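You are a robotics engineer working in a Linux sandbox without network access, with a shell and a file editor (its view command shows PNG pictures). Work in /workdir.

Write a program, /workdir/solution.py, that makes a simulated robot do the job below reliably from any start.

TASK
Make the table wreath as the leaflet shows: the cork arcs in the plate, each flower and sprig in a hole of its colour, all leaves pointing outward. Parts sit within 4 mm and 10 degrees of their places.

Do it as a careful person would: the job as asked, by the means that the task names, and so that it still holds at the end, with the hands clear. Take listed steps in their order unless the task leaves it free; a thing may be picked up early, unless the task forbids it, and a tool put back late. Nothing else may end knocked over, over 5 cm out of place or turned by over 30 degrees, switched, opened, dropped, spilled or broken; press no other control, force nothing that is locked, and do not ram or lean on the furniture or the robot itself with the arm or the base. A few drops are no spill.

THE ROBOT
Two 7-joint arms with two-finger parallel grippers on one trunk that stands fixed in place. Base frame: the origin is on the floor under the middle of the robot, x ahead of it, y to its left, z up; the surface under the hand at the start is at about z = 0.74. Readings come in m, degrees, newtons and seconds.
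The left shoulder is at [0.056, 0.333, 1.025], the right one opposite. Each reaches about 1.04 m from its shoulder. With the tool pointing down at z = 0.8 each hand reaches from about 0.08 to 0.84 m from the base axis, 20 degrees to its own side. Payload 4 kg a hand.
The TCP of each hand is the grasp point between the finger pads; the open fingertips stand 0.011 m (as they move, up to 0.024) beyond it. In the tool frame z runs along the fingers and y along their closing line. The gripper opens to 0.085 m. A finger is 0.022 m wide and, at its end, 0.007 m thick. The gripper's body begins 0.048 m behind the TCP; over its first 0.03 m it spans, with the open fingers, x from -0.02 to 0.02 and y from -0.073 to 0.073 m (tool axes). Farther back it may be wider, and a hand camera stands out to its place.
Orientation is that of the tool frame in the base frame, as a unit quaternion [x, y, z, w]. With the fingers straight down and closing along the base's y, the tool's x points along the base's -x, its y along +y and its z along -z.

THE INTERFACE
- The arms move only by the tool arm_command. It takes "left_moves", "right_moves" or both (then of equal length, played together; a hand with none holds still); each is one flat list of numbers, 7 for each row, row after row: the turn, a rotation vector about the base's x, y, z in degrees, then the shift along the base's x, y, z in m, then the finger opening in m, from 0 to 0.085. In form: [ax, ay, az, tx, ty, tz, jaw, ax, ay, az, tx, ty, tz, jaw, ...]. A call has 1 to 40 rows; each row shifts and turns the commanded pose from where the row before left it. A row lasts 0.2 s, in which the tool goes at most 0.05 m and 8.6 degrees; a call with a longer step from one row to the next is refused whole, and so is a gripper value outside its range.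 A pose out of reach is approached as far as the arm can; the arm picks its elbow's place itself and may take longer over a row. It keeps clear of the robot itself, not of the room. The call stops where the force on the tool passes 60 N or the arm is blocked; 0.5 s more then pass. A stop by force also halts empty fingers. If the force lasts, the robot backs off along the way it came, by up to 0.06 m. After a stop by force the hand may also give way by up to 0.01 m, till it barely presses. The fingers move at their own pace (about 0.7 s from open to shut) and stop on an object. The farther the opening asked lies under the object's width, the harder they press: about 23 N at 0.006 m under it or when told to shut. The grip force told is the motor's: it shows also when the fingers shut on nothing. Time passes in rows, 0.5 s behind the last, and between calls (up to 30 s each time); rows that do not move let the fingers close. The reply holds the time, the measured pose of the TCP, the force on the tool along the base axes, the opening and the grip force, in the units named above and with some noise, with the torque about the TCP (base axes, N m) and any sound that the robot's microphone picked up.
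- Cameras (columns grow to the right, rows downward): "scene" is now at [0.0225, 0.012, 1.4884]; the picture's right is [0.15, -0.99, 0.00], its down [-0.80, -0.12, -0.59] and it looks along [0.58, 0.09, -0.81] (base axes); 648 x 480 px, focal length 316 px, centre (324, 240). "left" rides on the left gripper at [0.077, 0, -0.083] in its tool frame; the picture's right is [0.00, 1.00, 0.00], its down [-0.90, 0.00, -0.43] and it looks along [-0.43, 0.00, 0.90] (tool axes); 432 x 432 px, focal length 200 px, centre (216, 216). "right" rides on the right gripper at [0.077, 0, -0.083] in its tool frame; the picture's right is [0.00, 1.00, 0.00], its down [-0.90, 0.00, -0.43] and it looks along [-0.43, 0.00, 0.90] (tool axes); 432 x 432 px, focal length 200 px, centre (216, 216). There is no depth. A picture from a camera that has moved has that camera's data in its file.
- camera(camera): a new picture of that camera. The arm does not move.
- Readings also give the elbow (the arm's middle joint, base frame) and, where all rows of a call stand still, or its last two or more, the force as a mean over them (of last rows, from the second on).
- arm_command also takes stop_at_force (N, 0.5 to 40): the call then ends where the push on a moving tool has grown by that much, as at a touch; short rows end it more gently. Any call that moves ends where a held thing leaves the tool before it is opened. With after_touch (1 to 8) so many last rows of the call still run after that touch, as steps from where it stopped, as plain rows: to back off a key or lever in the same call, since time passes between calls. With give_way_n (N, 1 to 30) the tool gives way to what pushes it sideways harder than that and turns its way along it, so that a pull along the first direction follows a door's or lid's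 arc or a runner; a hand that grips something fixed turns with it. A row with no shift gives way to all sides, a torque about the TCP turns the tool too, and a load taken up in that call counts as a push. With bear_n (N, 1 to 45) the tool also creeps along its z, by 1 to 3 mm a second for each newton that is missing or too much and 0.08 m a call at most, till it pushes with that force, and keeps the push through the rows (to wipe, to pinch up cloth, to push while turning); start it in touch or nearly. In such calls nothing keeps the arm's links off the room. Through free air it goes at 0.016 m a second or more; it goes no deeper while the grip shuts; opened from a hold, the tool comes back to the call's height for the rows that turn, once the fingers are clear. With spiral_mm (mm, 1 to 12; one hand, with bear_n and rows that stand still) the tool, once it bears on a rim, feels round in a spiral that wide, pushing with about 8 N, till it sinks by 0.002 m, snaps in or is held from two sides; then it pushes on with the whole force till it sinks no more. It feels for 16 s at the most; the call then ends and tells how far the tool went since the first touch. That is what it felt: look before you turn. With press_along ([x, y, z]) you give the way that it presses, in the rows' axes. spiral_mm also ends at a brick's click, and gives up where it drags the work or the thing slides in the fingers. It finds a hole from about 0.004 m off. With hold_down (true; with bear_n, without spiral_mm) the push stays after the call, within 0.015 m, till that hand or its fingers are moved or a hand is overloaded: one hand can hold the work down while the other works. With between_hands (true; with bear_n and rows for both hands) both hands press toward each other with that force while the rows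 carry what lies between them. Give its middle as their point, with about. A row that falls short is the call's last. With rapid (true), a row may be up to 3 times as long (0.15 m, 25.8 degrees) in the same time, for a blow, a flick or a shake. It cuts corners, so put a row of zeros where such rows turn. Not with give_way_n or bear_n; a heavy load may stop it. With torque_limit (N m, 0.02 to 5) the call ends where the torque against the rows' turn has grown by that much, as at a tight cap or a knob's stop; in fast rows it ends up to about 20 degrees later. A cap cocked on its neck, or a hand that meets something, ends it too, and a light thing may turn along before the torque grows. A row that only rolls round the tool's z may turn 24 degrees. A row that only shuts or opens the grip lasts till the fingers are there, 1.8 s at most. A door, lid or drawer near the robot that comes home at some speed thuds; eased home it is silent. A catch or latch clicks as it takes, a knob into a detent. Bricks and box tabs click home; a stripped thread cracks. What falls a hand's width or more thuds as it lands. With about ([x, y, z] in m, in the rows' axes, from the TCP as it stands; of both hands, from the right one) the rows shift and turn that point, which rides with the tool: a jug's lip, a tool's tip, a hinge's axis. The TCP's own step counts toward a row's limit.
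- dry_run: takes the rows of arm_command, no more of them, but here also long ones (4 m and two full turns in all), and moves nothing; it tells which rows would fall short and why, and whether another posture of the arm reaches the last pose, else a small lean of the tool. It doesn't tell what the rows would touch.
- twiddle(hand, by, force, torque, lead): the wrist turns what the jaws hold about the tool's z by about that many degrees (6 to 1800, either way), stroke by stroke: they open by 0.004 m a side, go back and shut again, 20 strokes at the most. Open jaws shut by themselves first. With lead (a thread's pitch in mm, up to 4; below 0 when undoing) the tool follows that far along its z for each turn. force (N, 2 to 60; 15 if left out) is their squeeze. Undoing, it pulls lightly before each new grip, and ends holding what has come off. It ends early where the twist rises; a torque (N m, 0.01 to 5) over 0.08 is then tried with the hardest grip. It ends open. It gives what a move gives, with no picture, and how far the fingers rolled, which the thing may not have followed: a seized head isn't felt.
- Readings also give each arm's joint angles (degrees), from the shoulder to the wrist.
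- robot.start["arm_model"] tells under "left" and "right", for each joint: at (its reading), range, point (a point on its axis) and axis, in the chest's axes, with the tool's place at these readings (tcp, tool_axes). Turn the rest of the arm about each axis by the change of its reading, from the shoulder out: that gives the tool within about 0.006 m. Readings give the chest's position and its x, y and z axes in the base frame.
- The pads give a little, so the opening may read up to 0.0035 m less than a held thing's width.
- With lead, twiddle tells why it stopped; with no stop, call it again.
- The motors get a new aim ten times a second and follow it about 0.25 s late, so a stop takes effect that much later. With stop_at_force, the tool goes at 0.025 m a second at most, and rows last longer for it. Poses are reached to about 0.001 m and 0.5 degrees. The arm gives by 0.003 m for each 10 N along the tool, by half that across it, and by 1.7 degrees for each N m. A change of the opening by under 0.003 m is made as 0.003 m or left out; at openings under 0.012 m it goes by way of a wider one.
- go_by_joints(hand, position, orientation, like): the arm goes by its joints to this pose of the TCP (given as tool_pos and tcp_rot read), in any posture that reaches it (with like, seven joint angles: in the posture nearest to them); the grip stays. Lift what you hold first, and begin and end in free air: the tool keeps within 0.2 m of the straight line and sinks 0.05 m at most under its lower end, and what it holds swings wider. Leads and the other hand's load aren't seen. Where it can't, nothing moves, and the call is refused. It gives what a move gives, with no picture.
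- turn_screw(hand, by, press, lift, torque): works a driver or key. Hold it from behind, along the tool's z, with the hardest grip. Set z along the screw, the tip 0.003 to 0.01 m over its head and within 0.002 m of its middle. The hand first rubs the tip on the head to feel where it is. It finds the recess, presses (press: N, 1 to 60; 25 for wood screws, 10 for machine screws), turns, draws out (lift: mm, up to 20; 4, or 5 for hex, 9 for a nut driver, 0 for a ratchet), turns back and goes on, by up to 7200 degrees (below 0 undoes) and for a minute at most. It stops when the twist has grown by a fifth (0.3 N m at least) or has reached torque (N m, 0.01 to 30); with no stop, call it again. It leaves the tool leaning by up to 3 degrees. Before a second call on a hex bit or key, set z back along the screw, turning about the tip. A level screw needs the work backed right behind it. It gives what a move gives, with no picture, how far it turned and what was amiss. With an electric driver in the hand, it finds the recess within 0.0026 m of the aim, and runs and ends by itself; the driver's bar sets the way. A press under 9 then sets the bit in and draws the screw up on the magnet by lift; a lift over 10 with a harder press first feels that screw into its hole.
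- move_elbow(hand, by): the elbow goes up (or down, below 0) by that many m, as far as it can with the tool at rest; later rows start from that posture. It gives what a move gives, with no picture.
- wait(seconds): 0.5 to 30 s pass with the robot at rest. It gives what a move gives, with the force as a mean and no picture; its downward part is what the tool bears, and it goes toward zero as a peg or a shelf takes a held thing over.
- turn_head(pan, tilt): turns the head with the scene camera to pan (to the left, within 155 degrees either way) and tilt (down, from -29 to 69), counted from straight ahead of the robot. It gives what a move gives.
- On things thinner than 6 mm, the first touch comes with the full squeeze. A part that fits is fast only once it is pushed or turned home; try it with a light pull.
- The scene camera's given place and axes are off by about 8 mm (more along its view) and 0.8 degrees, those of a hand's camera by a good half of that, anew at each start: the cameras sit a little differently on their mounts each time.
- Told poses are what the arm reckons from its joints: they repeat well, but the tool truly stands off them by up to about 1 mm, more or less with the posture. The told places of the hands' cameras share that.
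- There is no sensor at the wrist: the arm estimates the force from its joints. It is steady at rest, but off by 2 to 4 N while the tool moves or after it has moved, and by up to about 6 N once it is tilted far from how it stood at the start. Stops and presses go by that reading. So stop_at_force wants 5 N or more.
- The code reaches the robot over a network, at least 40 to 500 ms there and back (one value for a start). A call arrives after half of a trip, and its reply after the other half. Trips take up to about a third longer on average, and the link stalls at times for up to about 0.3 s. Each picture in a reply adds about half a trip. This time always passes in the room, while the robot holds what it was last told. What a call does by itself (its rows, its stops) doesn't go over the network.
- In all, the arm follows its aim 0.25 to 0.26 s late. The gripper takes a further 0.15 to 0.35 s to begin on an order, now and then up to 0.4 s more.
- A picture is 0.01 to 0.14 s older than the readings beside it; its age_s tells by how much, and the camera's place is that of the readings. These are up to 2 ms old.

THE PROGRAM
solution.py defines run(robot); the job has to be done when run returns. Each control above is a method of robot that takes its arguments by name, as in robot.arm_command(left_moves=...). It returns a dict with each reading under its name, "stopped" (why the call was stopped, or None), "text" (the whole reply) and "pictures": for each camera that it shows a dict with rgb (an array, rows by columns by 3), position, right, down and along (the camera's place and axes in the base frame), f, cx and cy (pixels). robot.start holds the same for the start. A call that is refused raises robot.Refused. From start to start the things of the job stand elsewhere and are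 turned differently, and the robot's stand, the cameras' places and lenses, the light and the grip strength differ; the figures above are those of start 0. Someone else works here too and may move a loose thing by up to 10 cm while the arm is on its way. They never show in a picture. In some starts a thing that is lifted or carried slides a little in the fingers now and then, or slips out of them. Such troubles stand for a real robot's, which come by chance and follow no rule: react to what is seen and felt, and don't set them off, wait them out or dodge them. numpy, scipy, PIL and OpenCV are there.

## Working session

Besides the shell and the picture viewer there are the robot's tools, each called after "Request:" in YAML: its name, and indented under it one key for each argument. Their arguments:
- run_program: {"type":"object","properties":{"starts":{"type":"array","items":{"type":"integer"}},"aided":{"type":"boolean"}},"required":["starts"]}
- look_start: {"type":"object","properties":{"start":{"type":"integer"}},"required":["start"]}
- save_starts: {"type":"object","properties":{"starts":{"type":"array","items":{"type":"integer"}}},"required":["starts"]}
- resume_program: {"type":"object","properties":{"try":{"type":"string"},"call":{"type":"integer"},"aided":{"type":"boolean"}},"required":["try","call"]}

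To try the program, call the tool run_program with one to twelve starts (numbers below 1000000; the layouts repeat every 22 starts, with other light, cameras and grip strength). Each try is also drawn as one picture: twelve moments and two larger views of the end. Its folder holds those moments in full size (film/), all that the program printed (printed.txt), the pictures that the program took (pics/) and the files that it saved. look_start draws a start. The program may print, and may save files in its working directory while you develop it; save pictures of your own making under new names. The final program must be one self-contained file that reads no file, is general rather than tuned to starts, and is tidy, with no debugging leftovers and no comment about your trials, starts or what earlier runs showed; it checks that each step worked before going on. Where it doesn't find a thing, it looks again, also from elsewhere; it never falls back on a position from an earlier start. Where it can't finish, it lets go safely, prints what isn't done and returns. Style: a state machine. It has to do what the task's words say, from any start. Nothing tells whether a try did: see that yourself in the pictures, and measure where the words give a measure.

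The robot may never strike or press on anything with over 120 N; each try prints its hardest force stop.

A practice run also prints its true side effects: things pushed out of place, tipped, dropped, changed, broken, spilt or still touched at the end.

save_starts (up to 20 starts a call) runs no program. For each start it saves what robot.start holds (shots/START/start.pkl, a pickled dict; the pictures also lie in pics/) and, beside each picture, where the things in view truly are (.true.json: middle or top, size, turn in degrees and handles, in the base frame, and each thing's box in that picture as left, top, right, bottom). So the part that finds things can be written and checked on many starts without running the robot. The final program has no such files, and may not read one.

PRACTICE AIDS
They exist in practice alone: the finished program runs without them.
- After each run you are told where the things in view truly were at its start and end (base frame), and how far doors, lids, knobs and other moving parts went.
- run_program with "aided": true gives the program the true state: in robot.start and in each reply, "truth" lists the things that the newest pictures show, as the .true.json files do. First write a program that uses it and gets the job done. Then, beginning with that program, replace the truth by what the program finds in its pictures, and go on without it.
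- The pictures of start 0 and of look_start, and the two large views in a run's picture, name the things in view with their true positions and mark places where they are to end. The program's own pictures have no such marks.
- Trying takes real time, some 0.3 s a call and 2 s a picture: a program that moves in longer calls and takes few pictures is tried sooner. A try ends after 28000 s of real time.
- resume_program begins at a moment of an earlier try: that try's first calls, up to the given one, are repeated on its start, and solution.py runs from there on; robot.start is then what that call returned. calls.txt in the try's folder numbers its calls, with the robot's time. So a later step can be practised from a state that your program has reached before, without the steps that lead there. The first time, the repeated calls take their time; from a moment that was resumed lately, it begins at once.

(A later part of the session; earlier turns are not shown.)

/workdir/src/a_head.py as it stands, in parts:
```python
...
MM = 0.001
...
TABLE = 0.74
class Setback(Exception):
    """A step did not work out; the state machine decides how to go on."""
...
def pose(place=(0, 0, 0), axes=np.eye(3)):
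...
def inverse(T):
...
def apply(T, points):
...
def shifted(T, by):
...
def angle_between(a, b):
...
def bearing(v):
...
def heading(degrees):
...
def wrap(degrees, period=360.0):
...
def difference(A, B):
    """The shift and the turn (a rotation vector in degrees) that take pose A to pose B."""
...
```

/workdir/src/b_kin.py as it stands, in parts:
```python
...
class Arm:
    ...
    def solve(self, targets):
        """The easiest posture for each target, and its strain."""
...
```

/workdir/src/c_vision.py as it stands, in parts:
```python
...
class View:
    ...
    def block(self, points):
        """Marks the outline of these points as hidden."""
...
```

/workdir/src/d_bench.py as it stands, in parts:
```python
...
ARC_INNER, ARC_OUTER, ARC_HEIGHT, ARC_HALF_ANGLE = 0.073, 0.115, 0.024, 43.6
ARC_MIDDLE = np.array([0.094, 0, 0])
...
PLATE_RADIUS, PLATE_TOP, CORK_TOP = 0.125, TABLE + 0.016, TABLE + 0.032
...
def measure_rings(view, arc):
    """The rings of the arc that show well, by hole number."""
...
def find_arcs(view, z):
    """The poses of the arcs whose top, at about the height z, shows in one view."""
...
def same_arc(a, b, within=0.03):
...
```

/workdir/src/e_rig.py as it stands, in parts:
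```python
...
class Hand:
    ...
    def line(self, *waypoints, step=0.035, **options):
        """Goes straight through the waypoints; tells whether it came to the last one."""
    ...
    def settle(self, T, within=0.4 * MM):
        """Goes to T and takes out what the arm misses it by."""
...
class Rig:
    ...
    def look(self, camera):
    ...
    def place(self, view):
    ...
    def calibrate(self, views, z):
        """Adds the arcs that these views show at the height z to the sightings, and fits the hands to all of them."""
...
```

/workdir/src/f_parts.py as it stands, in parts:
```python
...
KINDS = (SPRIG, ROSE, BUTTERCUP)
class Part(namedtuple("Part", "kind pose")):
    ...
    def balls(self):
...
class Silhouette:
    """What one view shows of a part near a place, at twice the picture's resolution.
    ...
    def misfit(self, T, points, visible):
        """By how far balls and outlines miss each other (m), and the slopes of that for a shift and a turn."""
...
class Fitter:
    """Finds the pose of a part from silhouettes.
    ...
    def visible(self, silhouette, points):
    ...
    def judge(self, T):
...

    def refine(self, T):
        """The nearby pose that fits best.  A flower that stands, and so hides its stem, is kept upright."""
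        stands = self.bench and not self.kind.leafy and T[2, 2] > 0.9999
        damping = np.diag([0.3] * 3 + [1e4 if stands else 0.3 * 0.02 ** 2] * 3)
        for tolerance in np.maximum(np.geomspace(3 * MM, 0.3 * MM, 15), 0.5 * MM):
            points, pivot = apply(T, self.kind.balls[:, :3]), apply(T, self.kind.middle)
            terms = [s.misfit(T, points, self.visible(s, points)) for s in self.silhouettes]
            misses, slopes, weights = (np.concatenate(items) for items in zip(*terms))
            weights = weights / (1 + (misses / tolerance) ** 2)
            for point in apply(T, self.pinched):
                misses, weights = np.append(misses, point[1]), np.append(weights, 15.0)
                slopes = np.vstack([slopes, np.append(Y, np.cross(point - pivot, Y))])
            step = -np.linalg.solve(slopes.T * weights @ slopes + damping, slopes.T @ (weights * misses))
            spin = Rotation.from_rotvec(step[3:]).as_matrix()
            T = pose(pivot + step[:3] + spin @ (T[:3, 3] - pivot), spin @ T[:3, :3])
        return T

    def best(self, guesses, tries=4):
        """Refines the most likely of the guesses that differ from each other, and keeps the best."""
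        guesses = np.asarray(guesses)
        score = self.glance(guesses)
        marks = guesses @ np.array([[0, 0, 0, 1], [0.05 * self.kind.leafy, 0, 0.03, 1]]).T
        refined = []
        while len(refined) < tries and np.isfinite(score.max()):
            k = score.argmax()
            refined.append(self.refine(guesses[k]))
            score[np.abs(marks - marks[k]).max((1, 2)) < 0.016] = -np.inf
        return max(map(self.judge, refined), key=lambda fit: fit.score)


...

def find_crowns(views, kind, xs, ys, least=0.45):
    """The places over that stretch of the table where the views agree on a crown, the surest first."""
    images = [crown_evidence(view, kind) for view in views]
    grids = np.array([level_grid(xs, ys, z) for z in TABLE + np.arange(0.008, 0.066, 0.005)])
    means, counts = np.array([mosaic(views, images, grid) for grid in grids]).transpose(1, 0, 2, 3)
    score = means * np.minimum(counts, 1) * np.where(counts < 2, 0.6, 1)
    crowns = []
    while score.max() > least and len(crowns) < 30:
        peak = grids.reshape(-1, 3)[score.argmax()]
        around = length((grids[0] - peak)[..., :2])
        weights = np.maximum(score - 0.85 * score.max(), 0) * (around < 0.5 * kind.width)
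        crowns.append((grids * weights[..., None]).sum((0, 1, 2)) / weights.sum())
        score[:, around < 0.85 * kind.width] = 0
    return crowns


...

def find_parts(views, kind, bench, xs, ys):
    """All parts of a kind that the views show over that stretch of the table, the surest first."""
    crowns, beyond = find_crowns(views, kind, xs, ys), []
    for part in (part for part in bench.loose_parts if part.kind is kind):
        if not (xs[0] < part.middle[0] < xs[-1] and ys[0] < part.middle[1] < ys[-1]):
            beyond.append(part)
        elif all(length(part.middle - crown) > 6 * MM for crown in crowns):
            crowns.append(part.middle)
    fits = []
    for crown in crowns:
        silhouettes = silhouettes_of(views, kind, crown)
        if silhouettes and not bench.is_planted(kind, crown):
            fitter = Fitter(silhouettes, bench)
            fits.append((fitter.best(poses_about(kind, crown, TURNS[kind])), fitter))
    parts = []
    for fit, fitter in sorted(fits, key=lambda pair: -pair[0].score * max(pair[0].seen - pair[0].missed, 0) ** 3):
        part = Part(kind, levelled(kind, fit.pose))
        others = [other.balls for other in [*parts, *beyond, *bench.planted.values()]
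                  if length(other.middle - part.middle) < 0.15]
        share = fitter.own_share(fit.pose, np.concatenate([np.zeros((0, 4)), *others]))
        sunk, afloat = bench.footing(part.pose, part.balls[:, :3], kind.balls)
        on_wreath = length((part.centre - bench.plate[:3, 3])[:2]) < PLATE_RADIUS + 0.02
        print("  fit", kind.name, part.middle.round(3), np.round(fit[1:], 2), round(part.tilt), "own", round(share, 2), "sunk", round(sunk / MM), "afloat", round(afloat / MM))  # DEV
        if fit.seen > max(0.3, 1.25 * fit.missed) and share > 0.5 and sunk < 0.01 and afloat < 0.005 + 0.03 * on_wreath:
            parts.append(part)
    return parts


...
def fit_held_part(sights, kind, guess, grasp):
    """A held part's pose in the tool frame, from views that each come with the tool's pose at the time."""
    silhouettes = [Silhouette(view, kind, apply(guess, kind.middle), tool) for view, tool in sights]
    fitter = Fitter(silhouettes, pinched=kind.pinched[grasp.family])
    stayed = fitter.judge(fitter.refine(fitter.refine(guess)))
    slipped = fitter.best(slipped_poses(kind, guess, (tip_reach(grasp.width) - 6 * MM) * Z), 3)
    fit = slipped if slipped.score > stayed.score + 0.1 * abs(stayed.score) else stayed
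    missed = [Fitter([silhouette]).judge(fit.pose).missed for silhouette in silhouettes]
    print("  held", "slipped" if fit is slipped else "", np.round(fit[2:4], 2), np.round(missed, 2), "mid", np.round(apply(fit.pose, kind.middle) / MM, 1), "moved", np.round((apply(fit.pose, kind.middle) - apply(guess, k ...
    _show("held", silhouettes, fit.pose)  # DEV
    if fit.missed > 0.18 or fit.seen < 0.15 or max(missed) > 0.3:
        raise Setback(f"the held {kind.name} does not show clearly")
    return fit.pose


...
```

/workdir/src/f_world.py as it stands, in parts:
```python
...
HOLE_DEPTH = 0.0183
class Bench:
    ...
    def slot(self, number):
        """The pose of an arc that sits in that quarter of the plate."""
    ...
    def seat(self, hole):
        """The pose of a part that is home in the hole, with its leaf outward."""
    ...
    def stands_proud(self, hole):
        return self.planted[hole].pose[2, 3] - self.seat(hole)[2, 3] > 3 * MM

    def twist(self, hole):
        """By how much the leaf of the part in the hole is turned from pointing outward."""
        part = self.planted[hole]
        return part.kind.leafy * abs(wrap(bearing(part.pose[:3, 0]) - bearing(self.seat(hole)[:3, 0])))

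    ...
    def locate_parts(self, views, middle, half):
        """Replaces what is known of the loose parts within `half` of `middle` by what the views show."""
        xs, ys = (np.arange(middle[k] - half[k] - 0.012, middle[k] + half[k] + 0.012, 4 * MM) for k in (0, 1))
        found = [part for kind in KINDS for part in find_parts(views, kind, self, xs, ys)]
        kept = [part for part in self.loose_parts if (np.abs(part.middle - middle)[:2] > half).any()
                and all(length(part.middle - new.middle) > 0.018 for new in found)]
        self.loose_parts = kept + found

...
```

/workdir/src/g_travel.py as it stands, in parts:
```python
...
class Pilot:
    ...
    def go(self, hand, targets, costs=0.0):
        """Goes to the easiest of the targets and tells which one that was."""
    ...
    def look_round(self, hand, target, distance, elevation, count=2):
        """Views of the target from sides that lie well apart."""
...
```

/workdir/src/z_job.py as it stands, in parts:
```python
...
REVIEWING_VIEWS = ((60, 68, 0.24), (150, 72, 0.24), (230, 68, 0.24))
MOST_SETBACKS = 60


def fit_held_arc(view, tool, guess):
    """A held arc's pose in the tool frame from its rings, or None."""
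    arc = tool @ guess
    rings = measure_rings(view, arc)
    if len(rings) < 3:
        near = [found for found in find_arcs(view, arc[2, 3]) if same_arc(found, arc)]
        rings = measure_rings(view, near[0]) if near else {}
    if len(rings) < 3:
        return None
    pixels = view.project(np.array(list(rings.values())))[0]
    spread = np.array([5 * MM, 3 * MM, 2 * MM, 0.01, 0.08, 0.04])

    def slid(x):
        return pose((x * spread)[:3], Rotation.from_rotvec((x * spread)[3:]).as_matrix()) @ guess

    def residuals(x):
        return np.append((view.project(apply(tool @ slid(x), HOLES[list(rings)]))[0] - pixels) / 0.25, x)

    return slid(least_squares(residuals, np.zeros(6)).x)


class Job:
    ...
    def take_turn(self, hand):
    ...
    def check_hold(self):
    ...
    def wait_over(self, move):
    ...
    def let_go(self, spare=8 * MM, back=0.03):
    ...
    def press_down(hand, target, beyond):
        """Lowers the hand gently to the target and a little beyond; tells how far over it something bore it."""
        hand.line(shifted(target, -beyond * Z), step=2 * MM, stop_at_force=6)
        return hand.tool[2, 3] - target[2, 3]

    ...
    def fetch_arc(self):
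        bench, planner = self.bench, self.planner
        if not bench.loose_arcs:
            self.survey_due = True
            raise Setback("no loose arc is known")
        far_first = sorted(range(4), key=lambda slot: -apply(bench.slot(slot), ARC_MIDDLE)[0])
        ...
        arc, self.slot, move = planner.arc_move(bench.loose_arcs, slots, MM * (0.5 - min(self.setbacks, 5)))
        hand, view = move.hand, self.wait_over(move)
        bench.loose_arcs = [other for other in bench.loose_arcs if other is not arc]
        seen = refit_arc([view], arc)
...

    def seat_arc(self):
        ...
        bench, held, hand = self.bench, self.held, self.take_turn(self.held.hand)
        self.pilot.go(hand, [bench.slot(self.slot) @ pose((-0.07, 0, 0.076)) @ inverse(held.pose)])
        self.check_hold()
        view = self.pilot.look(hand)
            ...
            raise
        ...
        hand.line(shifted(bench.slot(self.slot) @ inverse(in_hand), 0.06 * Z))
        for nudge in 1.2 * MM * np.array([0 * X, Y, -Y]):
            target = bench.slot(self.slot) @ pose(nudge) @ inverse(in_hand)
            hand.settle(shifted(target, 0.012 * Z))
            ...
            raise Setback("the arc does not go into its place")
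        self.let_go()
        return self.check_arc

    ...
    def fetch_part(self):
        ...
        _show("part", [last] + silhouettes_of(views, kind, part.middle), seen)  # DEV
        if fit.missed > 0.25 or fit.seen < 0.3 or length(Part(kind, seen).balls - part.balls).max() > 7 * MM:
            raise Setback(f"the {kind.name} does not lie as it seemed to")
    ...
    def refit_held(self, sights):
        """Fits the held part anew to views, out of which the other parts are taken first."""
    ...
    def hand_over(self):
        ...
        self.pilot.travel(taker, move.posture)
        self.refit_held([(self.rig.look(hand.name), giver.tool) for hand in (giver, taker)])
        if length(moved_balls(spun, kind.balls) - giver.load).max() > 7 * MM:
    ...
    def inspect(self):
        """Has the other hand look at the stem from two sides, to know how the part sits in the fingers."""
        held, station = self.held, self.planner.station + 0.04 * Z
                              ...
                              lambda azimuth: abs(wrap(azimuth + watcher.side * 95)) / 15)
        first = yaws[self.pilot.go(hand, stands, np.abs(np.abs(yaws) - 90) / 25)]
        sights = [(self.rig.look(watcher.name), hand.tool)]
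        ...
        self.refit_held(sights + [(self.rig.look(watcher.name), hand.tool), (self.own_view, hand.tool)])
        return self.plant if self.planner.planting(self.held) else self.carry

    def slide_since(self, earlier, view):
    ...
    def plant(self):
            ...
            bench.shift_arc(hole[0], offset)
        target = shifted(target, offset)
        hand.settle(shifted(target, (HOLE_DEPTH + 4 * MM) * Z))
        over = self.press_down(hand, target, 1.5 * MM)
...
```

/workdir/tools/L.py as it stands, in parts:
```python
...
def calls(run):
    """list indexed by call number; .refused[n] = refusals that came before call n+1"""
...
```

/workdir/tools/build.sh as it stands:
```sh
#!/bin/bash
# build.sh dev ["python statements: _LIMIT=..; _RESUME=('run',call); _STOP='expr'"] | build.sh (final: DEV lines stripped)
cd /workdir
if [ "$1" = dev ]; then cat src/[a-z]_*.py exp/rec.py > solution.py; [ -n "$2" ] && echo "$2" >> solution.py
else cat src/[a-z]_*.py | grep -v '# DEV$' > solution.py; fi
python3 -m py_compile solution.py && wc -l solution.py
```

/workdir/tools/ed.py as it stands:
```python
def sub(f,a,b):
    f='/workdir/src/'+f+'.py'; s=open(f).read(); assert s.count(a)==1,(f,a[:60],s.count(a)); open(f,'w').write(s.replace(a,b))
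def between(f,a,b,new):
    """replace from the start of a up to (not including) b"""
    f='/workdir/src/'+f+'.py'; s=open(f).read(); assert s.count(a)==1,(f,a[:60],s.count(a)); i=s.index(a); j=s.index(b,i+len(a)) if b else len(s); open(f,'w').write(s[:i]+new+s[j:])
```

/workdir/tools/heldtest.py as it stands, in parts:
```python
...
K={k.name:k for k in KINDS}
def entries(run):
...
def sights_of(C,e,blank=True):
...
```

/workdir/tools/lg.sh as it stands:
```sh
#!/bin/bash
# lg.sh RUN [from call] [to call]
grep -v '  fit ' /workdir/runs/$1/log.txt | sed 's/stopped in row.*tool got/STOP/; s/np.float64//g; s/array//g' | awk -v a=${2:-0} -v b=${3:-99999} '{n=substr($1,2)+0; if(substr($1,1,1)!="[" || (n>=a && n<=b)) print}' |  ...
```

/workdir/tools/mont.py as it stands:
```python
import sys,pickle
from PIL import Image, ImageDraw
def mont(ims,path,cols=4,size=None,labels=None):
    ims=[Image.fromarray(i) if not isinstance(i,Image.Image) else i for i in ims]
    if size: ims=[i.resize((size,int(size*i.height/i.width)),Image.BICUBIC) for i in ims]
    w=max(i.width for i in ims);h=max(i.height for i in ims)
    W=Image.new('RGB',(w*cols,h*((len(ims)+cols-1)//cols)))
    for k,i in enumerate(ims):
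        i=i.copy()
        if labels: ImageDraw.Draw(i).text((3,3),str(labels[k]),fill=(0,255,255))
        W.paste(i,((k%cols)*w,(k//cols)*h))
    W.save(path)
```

```bash
cd /workdir; cat > tmp/e.py <<'E'
import sys; sys.path.insert(0,'tools')
from ed import *
# crowns threshold
sub('f_parts','def find_crowns(views, kind, xs, ys, least=0.45):','def find_crowns(views, kind, xs, ys, least):')
sub('f_parts','def find_parts(views, kind, bench, xs, ys):','def find_parts(views, kind, bench, xs, ys, least):')
sub('f_parts','find_crowns(views, kind, xs, ys), []','find_crowns(views, kind, xs, ys, least), []')
sub('f_world','''        found = [part for kind in KINDS for part in find_parts(views, kind, self, xs, ys)]
''','''        least_evidence = 0.45 if max(half) > 0.1 else 0.28
        found = [part for kind in KINDS for part in find_parts(views, kind, self, xs, ys, least_evidence)]
''')
sub('f_world','''        return self.planted[hole].pose[2, 3] - self.seat(hole)[2, 3] > 3 * MM''',
'''        part = self.planted[hole]
        return part.pose[2, 3] - self.seat(hole)[2, 3] > (3 if part.kind.leafy else 7) * MM''')
# watcher's sideways error
between('f_parts','    def refine(self, T):\n        """The nearby pose','    def best(self','''    def refine(self, T, unsure=()):
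        """The nearby pose that fits best.  A flower that stands, and so hides its stem, is kept upright.

        The `unsure` silhouettes come from one camera at rest, whose sideways error is fitted along with the pose.
        """
        stands = self.bench and not self.kind.leafy and T[2, 2] > 0.9999
        damping = np.diag([0.3] * 3 + [1e4 if stands else 0.3 * 0.02 ** 2] * 3 + [1.5])
        aside = 0.0
        for tolerance in np.maximum(np.geomspace(3 * MM, 0.3 * MM, 15), 0.5 * MM):
            points, pivot = apply(T, self.kind.balls[:, :3]), apply(T, self.kind.middle)
            terms = [s.misfit(T, points, self.visible(s, points)) for s in self.silhouettes]
            sideways = [-term[1][:, :3] @ s.camera[:3, 0] * (s in unsure) for s, term in zip(self.silhouettes, terms)]
            misses, slopes, weights = (np.concatenate(items) for items in zip(*terms))
            slopes = np.column_stack([slopes, np.concatenate(sideways)])
            weights = weights / (1 + (misses / tolerance) ** 2)
            for point in apply(T, self.pinched):
                misses, weights = np.append(misses, point[1]), np.append(weights, 15.0)
                slopes = np.vstack([slopes, [*Y, *np.cross(point - pivot, Y), 0]])
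            pull = slopes.T @ (weights * misses) + damping[6] * aside
            step = -np.linalg.solve(slopes.T * weights @ slopes + damping, pull)
            spin = Rotation.from_rotvec(step[3:6]).as_matrix()
            T = pose(pivot + step[:3] + spin @ (T[:3, 3] - pivot), spin @ T[:3, :3])
            aside += step[6]
            for silhouette in unsure:
                silhouette.camera = silhouette.camera @ pose(step[6] * X)
        if unsure: print("  aside", round(aside / MM, 2))  # DEV
        return T

''')
sub('f_parts','''    missed = [Fitter([silhouette]).judge(fit.pose).missed for silhouette in silhouettes]
    print("  held", "slipped" if fit is slipped else "",''','''    was, before = fit is slipped, fit.pose  # DEV
    if len(silhouettes) > 2:
        fit = fitter.judge(fitter.refine(fit.pose, unsure=silhouettes[:-1]))
    missed = [Fitter([silhouette]).judge(fit.pose).missed for silhouette in silhouettes]
    print("  held", "slipped" if was else "", "tip", ((fit.pose - before)[:3, 3] / MM).round(1),''')
sub('f_parts','''    """A held part's pose in the tool frame, from views that each come with the tool's pose at the time."""''',
'''    """A held part's pose in the tool frame, from views that each come with the tool's pose at the time.

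    The last view is that of the holding hand; the other hand took all others from one place.
    """''')
sub('z_job','for hand in (giver, taker)])','for hand in (taker, giver)])')
between('z_job','        first = yaws[self.pilot.go(hand, stands','        return self.plant if','''        sights, taken = [], []
        for liked in (180, 90, 0):
            crowding = sum(np.maximum(90 - np.abs(wrap(yaws - yaw)), 0) / 5 for yaw in taken)
            taken.append(yaws[self.pilot.go(hand, stands, np.abs(np.abs(yaws) - liked) / 60 + crowding)])
            sights.append((self.rig.look(watcher.name), hand.tool))
        print("  yaws", taken)  # DEV
        self.check_hold()
        self.own_view = self.rig.look(hand.name)
        self.refit_held(sights + [(self.own_view, hand.tool)])
''')
sub('z_job','look at the stem from two sides','look at the stem from three sides')
# arcs
sub('z_job','''    if len(rings) < 3:
        near = [found for found in find_arcs(view, arc[2, 3]) if same_arc(found, arc)]
        rings = measure_rings(view, near[0]) if near else {}
    if len(rings) < 3:
        return None
''','''    if len(rings) < 3:
        near = [found for found in find_arcs(view, arc[2, 3]) if same_arc(found, arc)]
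        rings = measure_rings(view, near[0]) if near else rings
    if len(rings) < 2:
        return None
''')
sub('z_job','''MOST_SETBACKS = 60
''','''# Where an arc is aimed, try by try, in its own frame: outward it has more room between the dividers.
ARC_AIMS = MM * np.array([(1.0, 0, 0), (1.3, 1.7, 0), (1.3, -1.7, 0), (2.3, 0, 0), (-0.4, 0, 0)])
MOST_SETBACKS = 60
''')
sub('z_job','''        for nudge in 1.2 * MM * np.array([0 * X, Y, -Y]):
            target = bench.slot(self.slot) @ pose(nudge) @ inverse(in_hand)''','''        for aim in ARC_AIMS:
            target = bench.slot(self.slot) @ pose(aim) @ inverse(in_hand)''')
sub('z_job','''        self.pilot.go(hand, [bench.slot(self.slot) @ pose((-0.07, 0, 0.076)) @ inverse(held.pose)])
''','''        hover = (-0.07, 0, 0.076) + min(self.tries_with_held, 1) * (0.03 * heading(137.5 * self.tries_with_held) + 0.02 * Z)
        self.pilot.go(hand, [bench.slot(self.slot) @ pose(hover + k * 0.02 * X) @ inverse(held.pose) for k in (0, 1, -1)],
                      np.array([0, 3, 3]))
''')
sub('z_job','''        hand, view = move.hand, self.wait_over(move)
''','''        hand = self.take_turn(move.hand)
        views = self.pilot.look_round(hand, apply(arc, ARC_MIDDLE), 0.18, 62, 3)
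        for view in views:
            view.block(apply(bench.plate, PLATE_RADIUS * heading(np.arange(0, 360, 15.0))))
        self.rig.calibrate(views, TABLE + ARC_HEIGHT)
        print("  mount", hand.name, (self.rig.mounts[hand.name][:3, 3] / MM).round(1))  # DEV
        view = self.wait_over(move)
''')
E
python3 tmp/e.py && tools/build.sh dev; python3 tools/heldtest.py 017_start7 2>&1 | cut -c1-150 | paste - - | head -50
```

```text
2365 solution.py
165 spri leaf  held  tip [0. 0. 0.] [0.5  0.03] [0.07 0.01] mid [-28.5  17.7  24.7] moved [0.  0.4 0.3] [-0.3  1.7 -0.4]	178 spri crown  aside -0.36
  held  tip [ 0.3 -0.3 -0. ] [0.28 0.06] [0.02 0.21 0.01] mid [ 1.1  0.2 17.3] moved [0.4 0.4 1.2] [-0.2  0.3 -0. ]	215 spri crown  aside 0.54
  held  tip [-0.5 -0.4  0. ] [0.42 0.11] [0.14 0.08 0.1 ] mid [-0.1  0.2 16.7] moved [-0.4  0.4  0.5] [ 1.6 -1.3  1.8]	254 spri leaf  held  tip [0. 0. 0.] [0.42 0.07] [0.03 0.09] mid [ 12.9 -17.   45.9] moved [0.9 0.3 1.7] [-0.8 -1.8  0.5]
268 spri crown  aside -0.27	  held  tip [-0.2 -0.2 -0. ] [0.35 0.12] [0.24 0.06 0.11] mid [-3.5 -0.  16.7] moved [-3.3 -0.2 -0.1] [0.7 1.  0.9]
298 spri leaf  held  tip [0. 0. 0.] [0.46 0.06] [0.04 0.07] mid [-23.7  17.3  36.1] moved [-1.4  0.  -0.5] [ 0.1 -1.8  0.3]	313 spri crown  aside -0.04
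  held  tip [ 0. -0.  0.] [0.32 0.11] [0.08 0.22 0.09] mid [-1.8  0.  16.3] moved [-1.5  0.2 -0.3] [-0.1  0.9  1.2]	342 spri crown  aside -0.07
  held  tip [-0. -0.  0.] [0.42 0.08] [0.03 0.2  0.05] mid [ 0.6  0.2 17.8] moved [ 0.4 -0.1  0.7] [-0.1 -0.5 -0.4]	370 spri leaf  held  tip [0. 0. 0.] [0.43 0.07] [0.15 0.03] mid [ 22.7 -17.5  34.7] moved [ 0.3 -0.  -1.5] [ 0.4  1.6 -0.1]
384 spri crown  aside -1.38	  held  tip [ 1.9 -0.4  0.1] [0.38 0.08] [0.09 0.07 0.08] mid [ 1.2 -0.1 16.9] moved [ 1.3 -0.4  0.3] [0.9 0.3 0. ]
413 spri leaf  held  tip [0. 0. 0.] [0.52 0.08] [0.17 0.04] mid [ 29.  -17.6  23.8] moved [ 1.1 -0.2 -1.4] [ 0.6  3.9 -0.2]	429 spri crown  aside 0.51
  held  tip [-0.4  0.5  0.1] [0.39 0.15] [0.29 0.08 0.12] mid [-2.   0.2 16.9] moved [-1.5  0.   0.1] [-1.3  0.8  2. ]	459 spri leaf  held  tip [0. 0. 0.] [0.45 0.06] [0.06 0.06] mid [-23.9  17.2  34.9] moved [-1.8 -0.4 -1.2] [ 0.3 -1.   0.5]
473 spri crown  aside 0.4	  held  tip [ 0.4  0.2 -0.1] [0.38 0.09] [0.09 0.06 0.09] mid [-1.  -0.2 15.9] moved [-0.6 -0.5 -0.5] [-0.3  1.5  0.2]
521 rose crown  aside -0.34	  held  tip [ 0.4 -0.3 -0. ] [0.48 0.01] [0.02 0.02 0.  ] mid [ 1.5 -0.  12.4] moved [ 0.8 -0.4 -0.9] [  3.3 -10.3   5.3]
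536 rose crown  aside 0.0	  held  tip [-0.  0.  0.] [0.71 0.01] [0.02 0.01 0.01] mid [ 3.1  0.  13.2] moved [1.9 0.1 0.7] [ 1.4 -4.3  0.1]
552 rose crown  aside -0.12	  held  tip [-0.  -0.2 -0. ] [0.61 0.01] [0.02 0.02 0.01] mid [ 2.9  0.1 13. ] moved [-0.1  0.  -0.2] [-3.7 -0.9 11.5]
569 rose crown  aside -0.74	  held  tip [ 1.2 -0.6  0.2] [0.54 0.01] [0.02 0.02 0.  ] mid [ 2.6  0.  12.7] moved [-0.3 -0.  -0.3] [ 0.5  1.9 -2.5]
599 rose crown  aside 0.06	  held  tip [ 0.   0.1 -0. ] [0.56 0.02] [0.02 0.03 0.01] mid [ 0.2 -0.  13.1] moved [ 0.4  0.2 -0.4] [-2.7 -3.2 -8.5]
633 rose crown  aside 0.2	  held  tip [ 0.1  0.3 -0. ] [0.56 0.01] [0.02 0.02 0.01] mid [ 1.   0.  13.5] moved [ 0.9  0.  -0.4] [-1.4 -2.6 -4.2]
649 rose crown  aside 0.22	  held  tip [0.1 0.4 0.1] [0.58 0.01] [0.01 0.01 0.01] mid [ 1.6 -0.1 13.3] moved [ 0.6 -0.1 -0.2] [-0.8 -0.9 10. ]
662 rose crown  aside -0.1	  held  tip [-0.1 -0.2  0. ] [0.5  0.01] [0.02 0.03 0.01] mid [ 0.5 -0.  13.4] moved [-1.2  0.1  0.1] [ 0.1  2.9 -6.1]
694 rose crown  aside 0.23	  held  tip [ 0.1  0.4 -0. ] [0.53 0.02] [0.03 0.02 0.01] mid [ 0.2  0.  14.7] moved [ 0.5 -0.3  0.8] [-1.5 -1.6 16.4]
725 butt crown  aside 0.14	  held  tip [-0.1  0.3 -0. ] [0.56 0.02] [0.03 0.01 0.02] mid [ 0.8  0.1 12.6] moved [ 1.2 -0.1 -1.5] [ 0.8 -4.1 -7.1]
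758 butt crown  aside 0.04	  held  tip [-0.   0.1  0. ] [0.58 0.02] [0.02 0.03 0.01] mid [ 1.9 -0.  13.2] moved [ 2.2  0.4 -0.9] [ 2.1  2.5 -2. ]
795 butt crown  aside -0.29	  held  tip [ 0.4 -0.5  0.1] [0.46 0.02] [0.02 0.05 0.  ] mid [ 2.1 -0.  12.9] moved [ 2.1 -0.3 -0.9] [ 3.4 -1.9 -1.7]
826 butt crown  aside 0.1	  held  tip [0.1 0.1 0. ] [0.47 0.02] [0.02 0.05 0.01] mid [-1.2  0.  13. ] moved [-1.   0.8 -0.6] [2.2 5.5 8.3]
```

```bash
cd /workdir; cat > tmp/t.py <<'E'
import sys; sys.path.insert(0,'tools')
import L
from L import *
from heldtest import entries,sights_of,K
import io,contextlib
for run,ns in (('017_start7',(521,536,552,569,633,649,662)),('017_start10',(695,711,727,736)),('017_start14',(697,717))):
    C=calls(run); E={e['n']:e for e in entries(run)}
    for n in ns:
        e=E[n]; S=sights_of(C,e); kind=K[e['kind']]
        sils=[Silhouette(v,kind,apply(e['prior'],kind.middle),t) for v,t in S]
        f=Fitter(sils,pinched=kind.pinched['crown']); T=f.refine(f.refine(e['prior']))
        dirs=[round(bearing(s.camera[:3,3])) for s in sils[:2]]
        # next press
        k=next((i for i in range(n,n+30) if 'stop_at_force' in C[i][1]),None); h=e['hand']; o=C[k-1][2]
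        R=Rotation.from_quat(o[h+'_tcp_rot']).as_matrix()
        print(run[4:],n,h,'tip',(T[:3,3]/MM).round(1),'axis',T[:3,2].round(2),'dirs',dirs,'| press',k,'tool',o[h+'_tool_pos'],'yaw',round(bearing(R[:,0])),'lean',round(angle_between(R[:,2],-Z)),'tip world',(o[h+'_tool_pos']+R@T[:3,3]).round(4),(C[k][2]['stopped'] or '')[:4],C[k][2][h+'_tool_pos'][2], C[k][2][h+'_wrist_force'])
E
python3 tmp/t.py
```

```text
start7 521 left tip [-5.7 -2.3 49.8] axis [ 0.18  0.06 -0.98] dirs [100, 26] | press 528 tool [0.6287, 0.183, 0.8264] yaw -50 lean 11 tip world [0.6304 0.18   0.7764] stop 0.822 [-0.9, -1.2, 1.0]
start7 536 left tip [-6.7 -3.2 49.7] axis [ 0.26  0.08 -0.96] dirs [-33, 44] | press 544 tool [0.6272, 0.1857, 0.8262] yaw -50 lean 16 tip world [0.6303 0.18   0.7763] stop 0.822 [0.7, -0.2, -0.4]
start7 552 left tip [-6.7 -2.5 49.7] axis [ 0.25  0.07 -0.96] dirs [-48, 29] | press 560 tool [0.6292, 0.1855, 0.8268] yaw -62 lean 15 tip world [0.6312 0.1799 0.777 ] stop 0.8213 [2.2, 1.9, 0.2]
start7 569 left tip [-7.1 -1.8 49.4] axis [ 0.25  0.05 -0.97] dirs [108, 17] | press 575 tool [0.6283, 0.1854, 0.8258] yaw -64 lean 15 tip world [0.63   0.18   0.7762]  0.803 [1.2, 0.8, 2.2]
start7 633 left tip [-0.4  0.7 51.5] axis [ 0.04 -0.02 -1.  ] dirs [-58, 16] | press 641 tool [0.479, 0.0699, 0.8281] yaw -47 lean 2 tip world [0.4802 0.0692 0.7767] stop 0.8236 [-1.7, 0.5, 1.4]
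start7 649 left tip [-0.7  0.5 51.2] axis [ 0.06 -0.01 -1.  ] dirs [-57, 32] | press 654 tool [0.4788, 0.0708, 0.827] yaw -59 lean 4 tip world [0.4803 0.0688 0.7759] stop 0.8236 [-0.9, 2.4, 1.0]
start7 662 left tip [ 0.1  0.7 51.3] axis [ 0.01 -0.02 -1.  ] dirs [-70, 20] | press 670 tool [0.4794, 0.0692, 0.8281] yaw -65 lean 1 tip world [0.4797 0.0685 0.7768]  0.8047 [0.2, 1.1, 2.4]
start10 695 left tip [-10.4   1.3  47.9] axis [ 0.32 -0.03 -0.95] dirs [60, -18] | press 703 tool [0.6745, 0.0688, 0.824] yaw -88 lean 19 tip world [0.6751 0.0634 0.7753] stop 0.8198 [-1.1, 0.5, 1.1]
start10 711 left tip [-10.3   1.6  48. ] axis [ 0.32 -0.04 -0.95] dirs [54, -25] | press 719 tool [0.6751, 0.0678, 0.824] yaw -85 lean 19 tip world [0.6756 0.0624 0.7752] stop 0.8199 [-0.6, -0.1, 0.5]
start10 727 left tip [-10.7   1.3  48.2] axis [ 0.32 -0.04 -0.95] dirs [86, -4] | press 754 tool [0.6748, 0.0685, 0.8243] yaw -86 lean 17 tip world [0.6758 0.0644 0.7751]  0.8018 [1.0, 0.0, 3.7]
start10 736 left tip [-10.3   1.6  48.1] axis [ 0.31 -0.04 -0.95] dirs [58, -21] | press 754 tool [0.6748, 0.0685, 0.8243] yaw -86 lean 17 tip world [0.6756 0.0641 0.7753]  0.8018 [1.0, 0.0, 3.7]
start14 697 left tip [-1.  -1.7 52.9] axis [-0.01  0.04 -1.  ] dirs [37, -53] | press 705 tool [0.4626, 0.0407, 0.8292] yaw -145 lean 3 tip world [0.4635 0.0423 0.7763] stop 0.8256 [-1.3, 2.5, -0.3]
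start14 717 left tip [-1.8 -1.  52.6] axis [ 0.02  0.03 -1.  ] dirs [6, -84] | press 725 tool [0.4624, 0.0394, 0.8298] yaw -146 lean 2 tip world [0.4631 0.0401 0.7771]  0.8067 [0.0, 2.4, 2.1]
```

```bash
cd /workdir; W=150 tools/lg.sh 017_start27 800 3000 | grep examine | tail -11 | cut -c1-130;  cat > tmp/e.py <<'E'
import sys; sys.path.insert(0,'tools')
from ed import *
between('z_job','''        target = shifted(target, offset)
        hand.settle(''','''        self.let_go()
        bench.planted[hole]''','''        for aim in STEM_AIMS:
            seated = shifted(target, offset + aim)
            hand.settle(shifted(seated, (HOLE_DEPTH + 4 * MM) * Z))
            over = self.press_down(hand, seated, 1.5 * MM)
            slide = self.slide_since(view, self.rig.look(hand.name))
            print("  over", round(over / MM, 1), self.rig.readings["stopped"], "slide", round(slide / MM, 1), "lateral", (difference(hand.tool, seated)[0] / MM).round(1), (aim / MM).round(1))  # DEV
            self.check_hold()
            if over < 12 * MM or slide > 1.0 * MM:
                break
            hand.line(shifted(seated, (HOLE_DEPTH + 5 * MM) * Z))
        if over > 12 * MM or slide > 3.5 * MM:
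            raise Setback(f"the {held.kind.name} did not go into its hole")
''')
sub('z_job','MOST_SETBACKS = 60','''STEM_AIMS = np.array([0 * X, *(1.4 * MM * heading(np.arange(0, 720, 144.0)))])
MOST_SETBACKS = 60''')
sub('z_job','step=2 * MM, stop_at_force=6','step=1.5 * MM, stop_at_force=6')
sub('z_job','if fit.missed > 0.25 or fit.seen < 0.3 or','if fit.seen < max(0.3, 1.25 * fit.missed) or')
E
python3 tmp/e.py && tools/build.sh dev "_LIMIT=1500"
```

```text
[910 t2001 r1587]   examine (3, 2) sprig [0.78 0.  ] [-0.6  0.   0.4] 2.1 2.6 TRUE [0.519, 0.065, 0.775] {'tilt': 4} twist 1.8
[910 t2001 r1588]   examine (2, 0) sprig [0.77 0.02] [-2.3  1.9  0.7] -2.3 3.4 TRUE [0.295, 0.105, 0.775] {'tilt': 3} twist -1.2
[910 t2001 r1588]   examine (1, 2) sprig [0.78 0.01] [-0.9  1.8  1. ] 2.0 4.1 
[910 t2001 r1588]   examine (0, 1) rose [0.91 0.  ] [-1.9 -2.3  4. ] 0.0 0.0 TRUE [0.492, 0.185, 0.778] {'tilt': 0}
[910 t2001 r1588]   examine (1, 1) rose [0.91 0.  ] [ 1.2 -0.2 -0.1] 0.0 0.0 TRUE [0.36, 0.209, 0.778] {'tilt': 0}
[910 t2001 r1589]   examine (2, 1) rose [0.89 0.01] [-0.4  0.6 -1.1] 0.0 0.0 TRUE [0.338, 0.078, 0.778] {'tilt': 0}
[910 t2001 r1589]   examine (3, 1) rose [0.91 0.  ] [-2.9  1.5  1.7] 0.0 0.0 TRUE [0.469, 0.054, 0.778] {'tilt': 0}
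[910 t2001 r1589]   examine (0, 3) buttercup [0.88 0.  ] [-0.3 -1.2  0.3] 0.0 0.0 TRUE [0.432, 0.224, 0.778] {'tilt': 0}
[910 t2001 r1589]   examine (3, 3) buttercup [0.89 0.  ] [-1.9  0.5  2.9] 0.0 0.0 TRUE [0.507, 0.114, 0.778] {'tilt': 0}
[910 t2001 r1589]   examine (2, 3) buttercup [0.89 0.  ] [-0.9  2.8 -0.6] 0.0 0.0 TRUE [0.398, 0.039, 0.778] {'tilt': 0}
[910 t2001 r1590]   examine (1, 3) buttercup [0.89 0.  ] [ 0.5  0.6 -2.2] 0.0 0.0 TRUE [0.322, 0.148, 0.778] {'tilt': 0}
2371 solution.py
```

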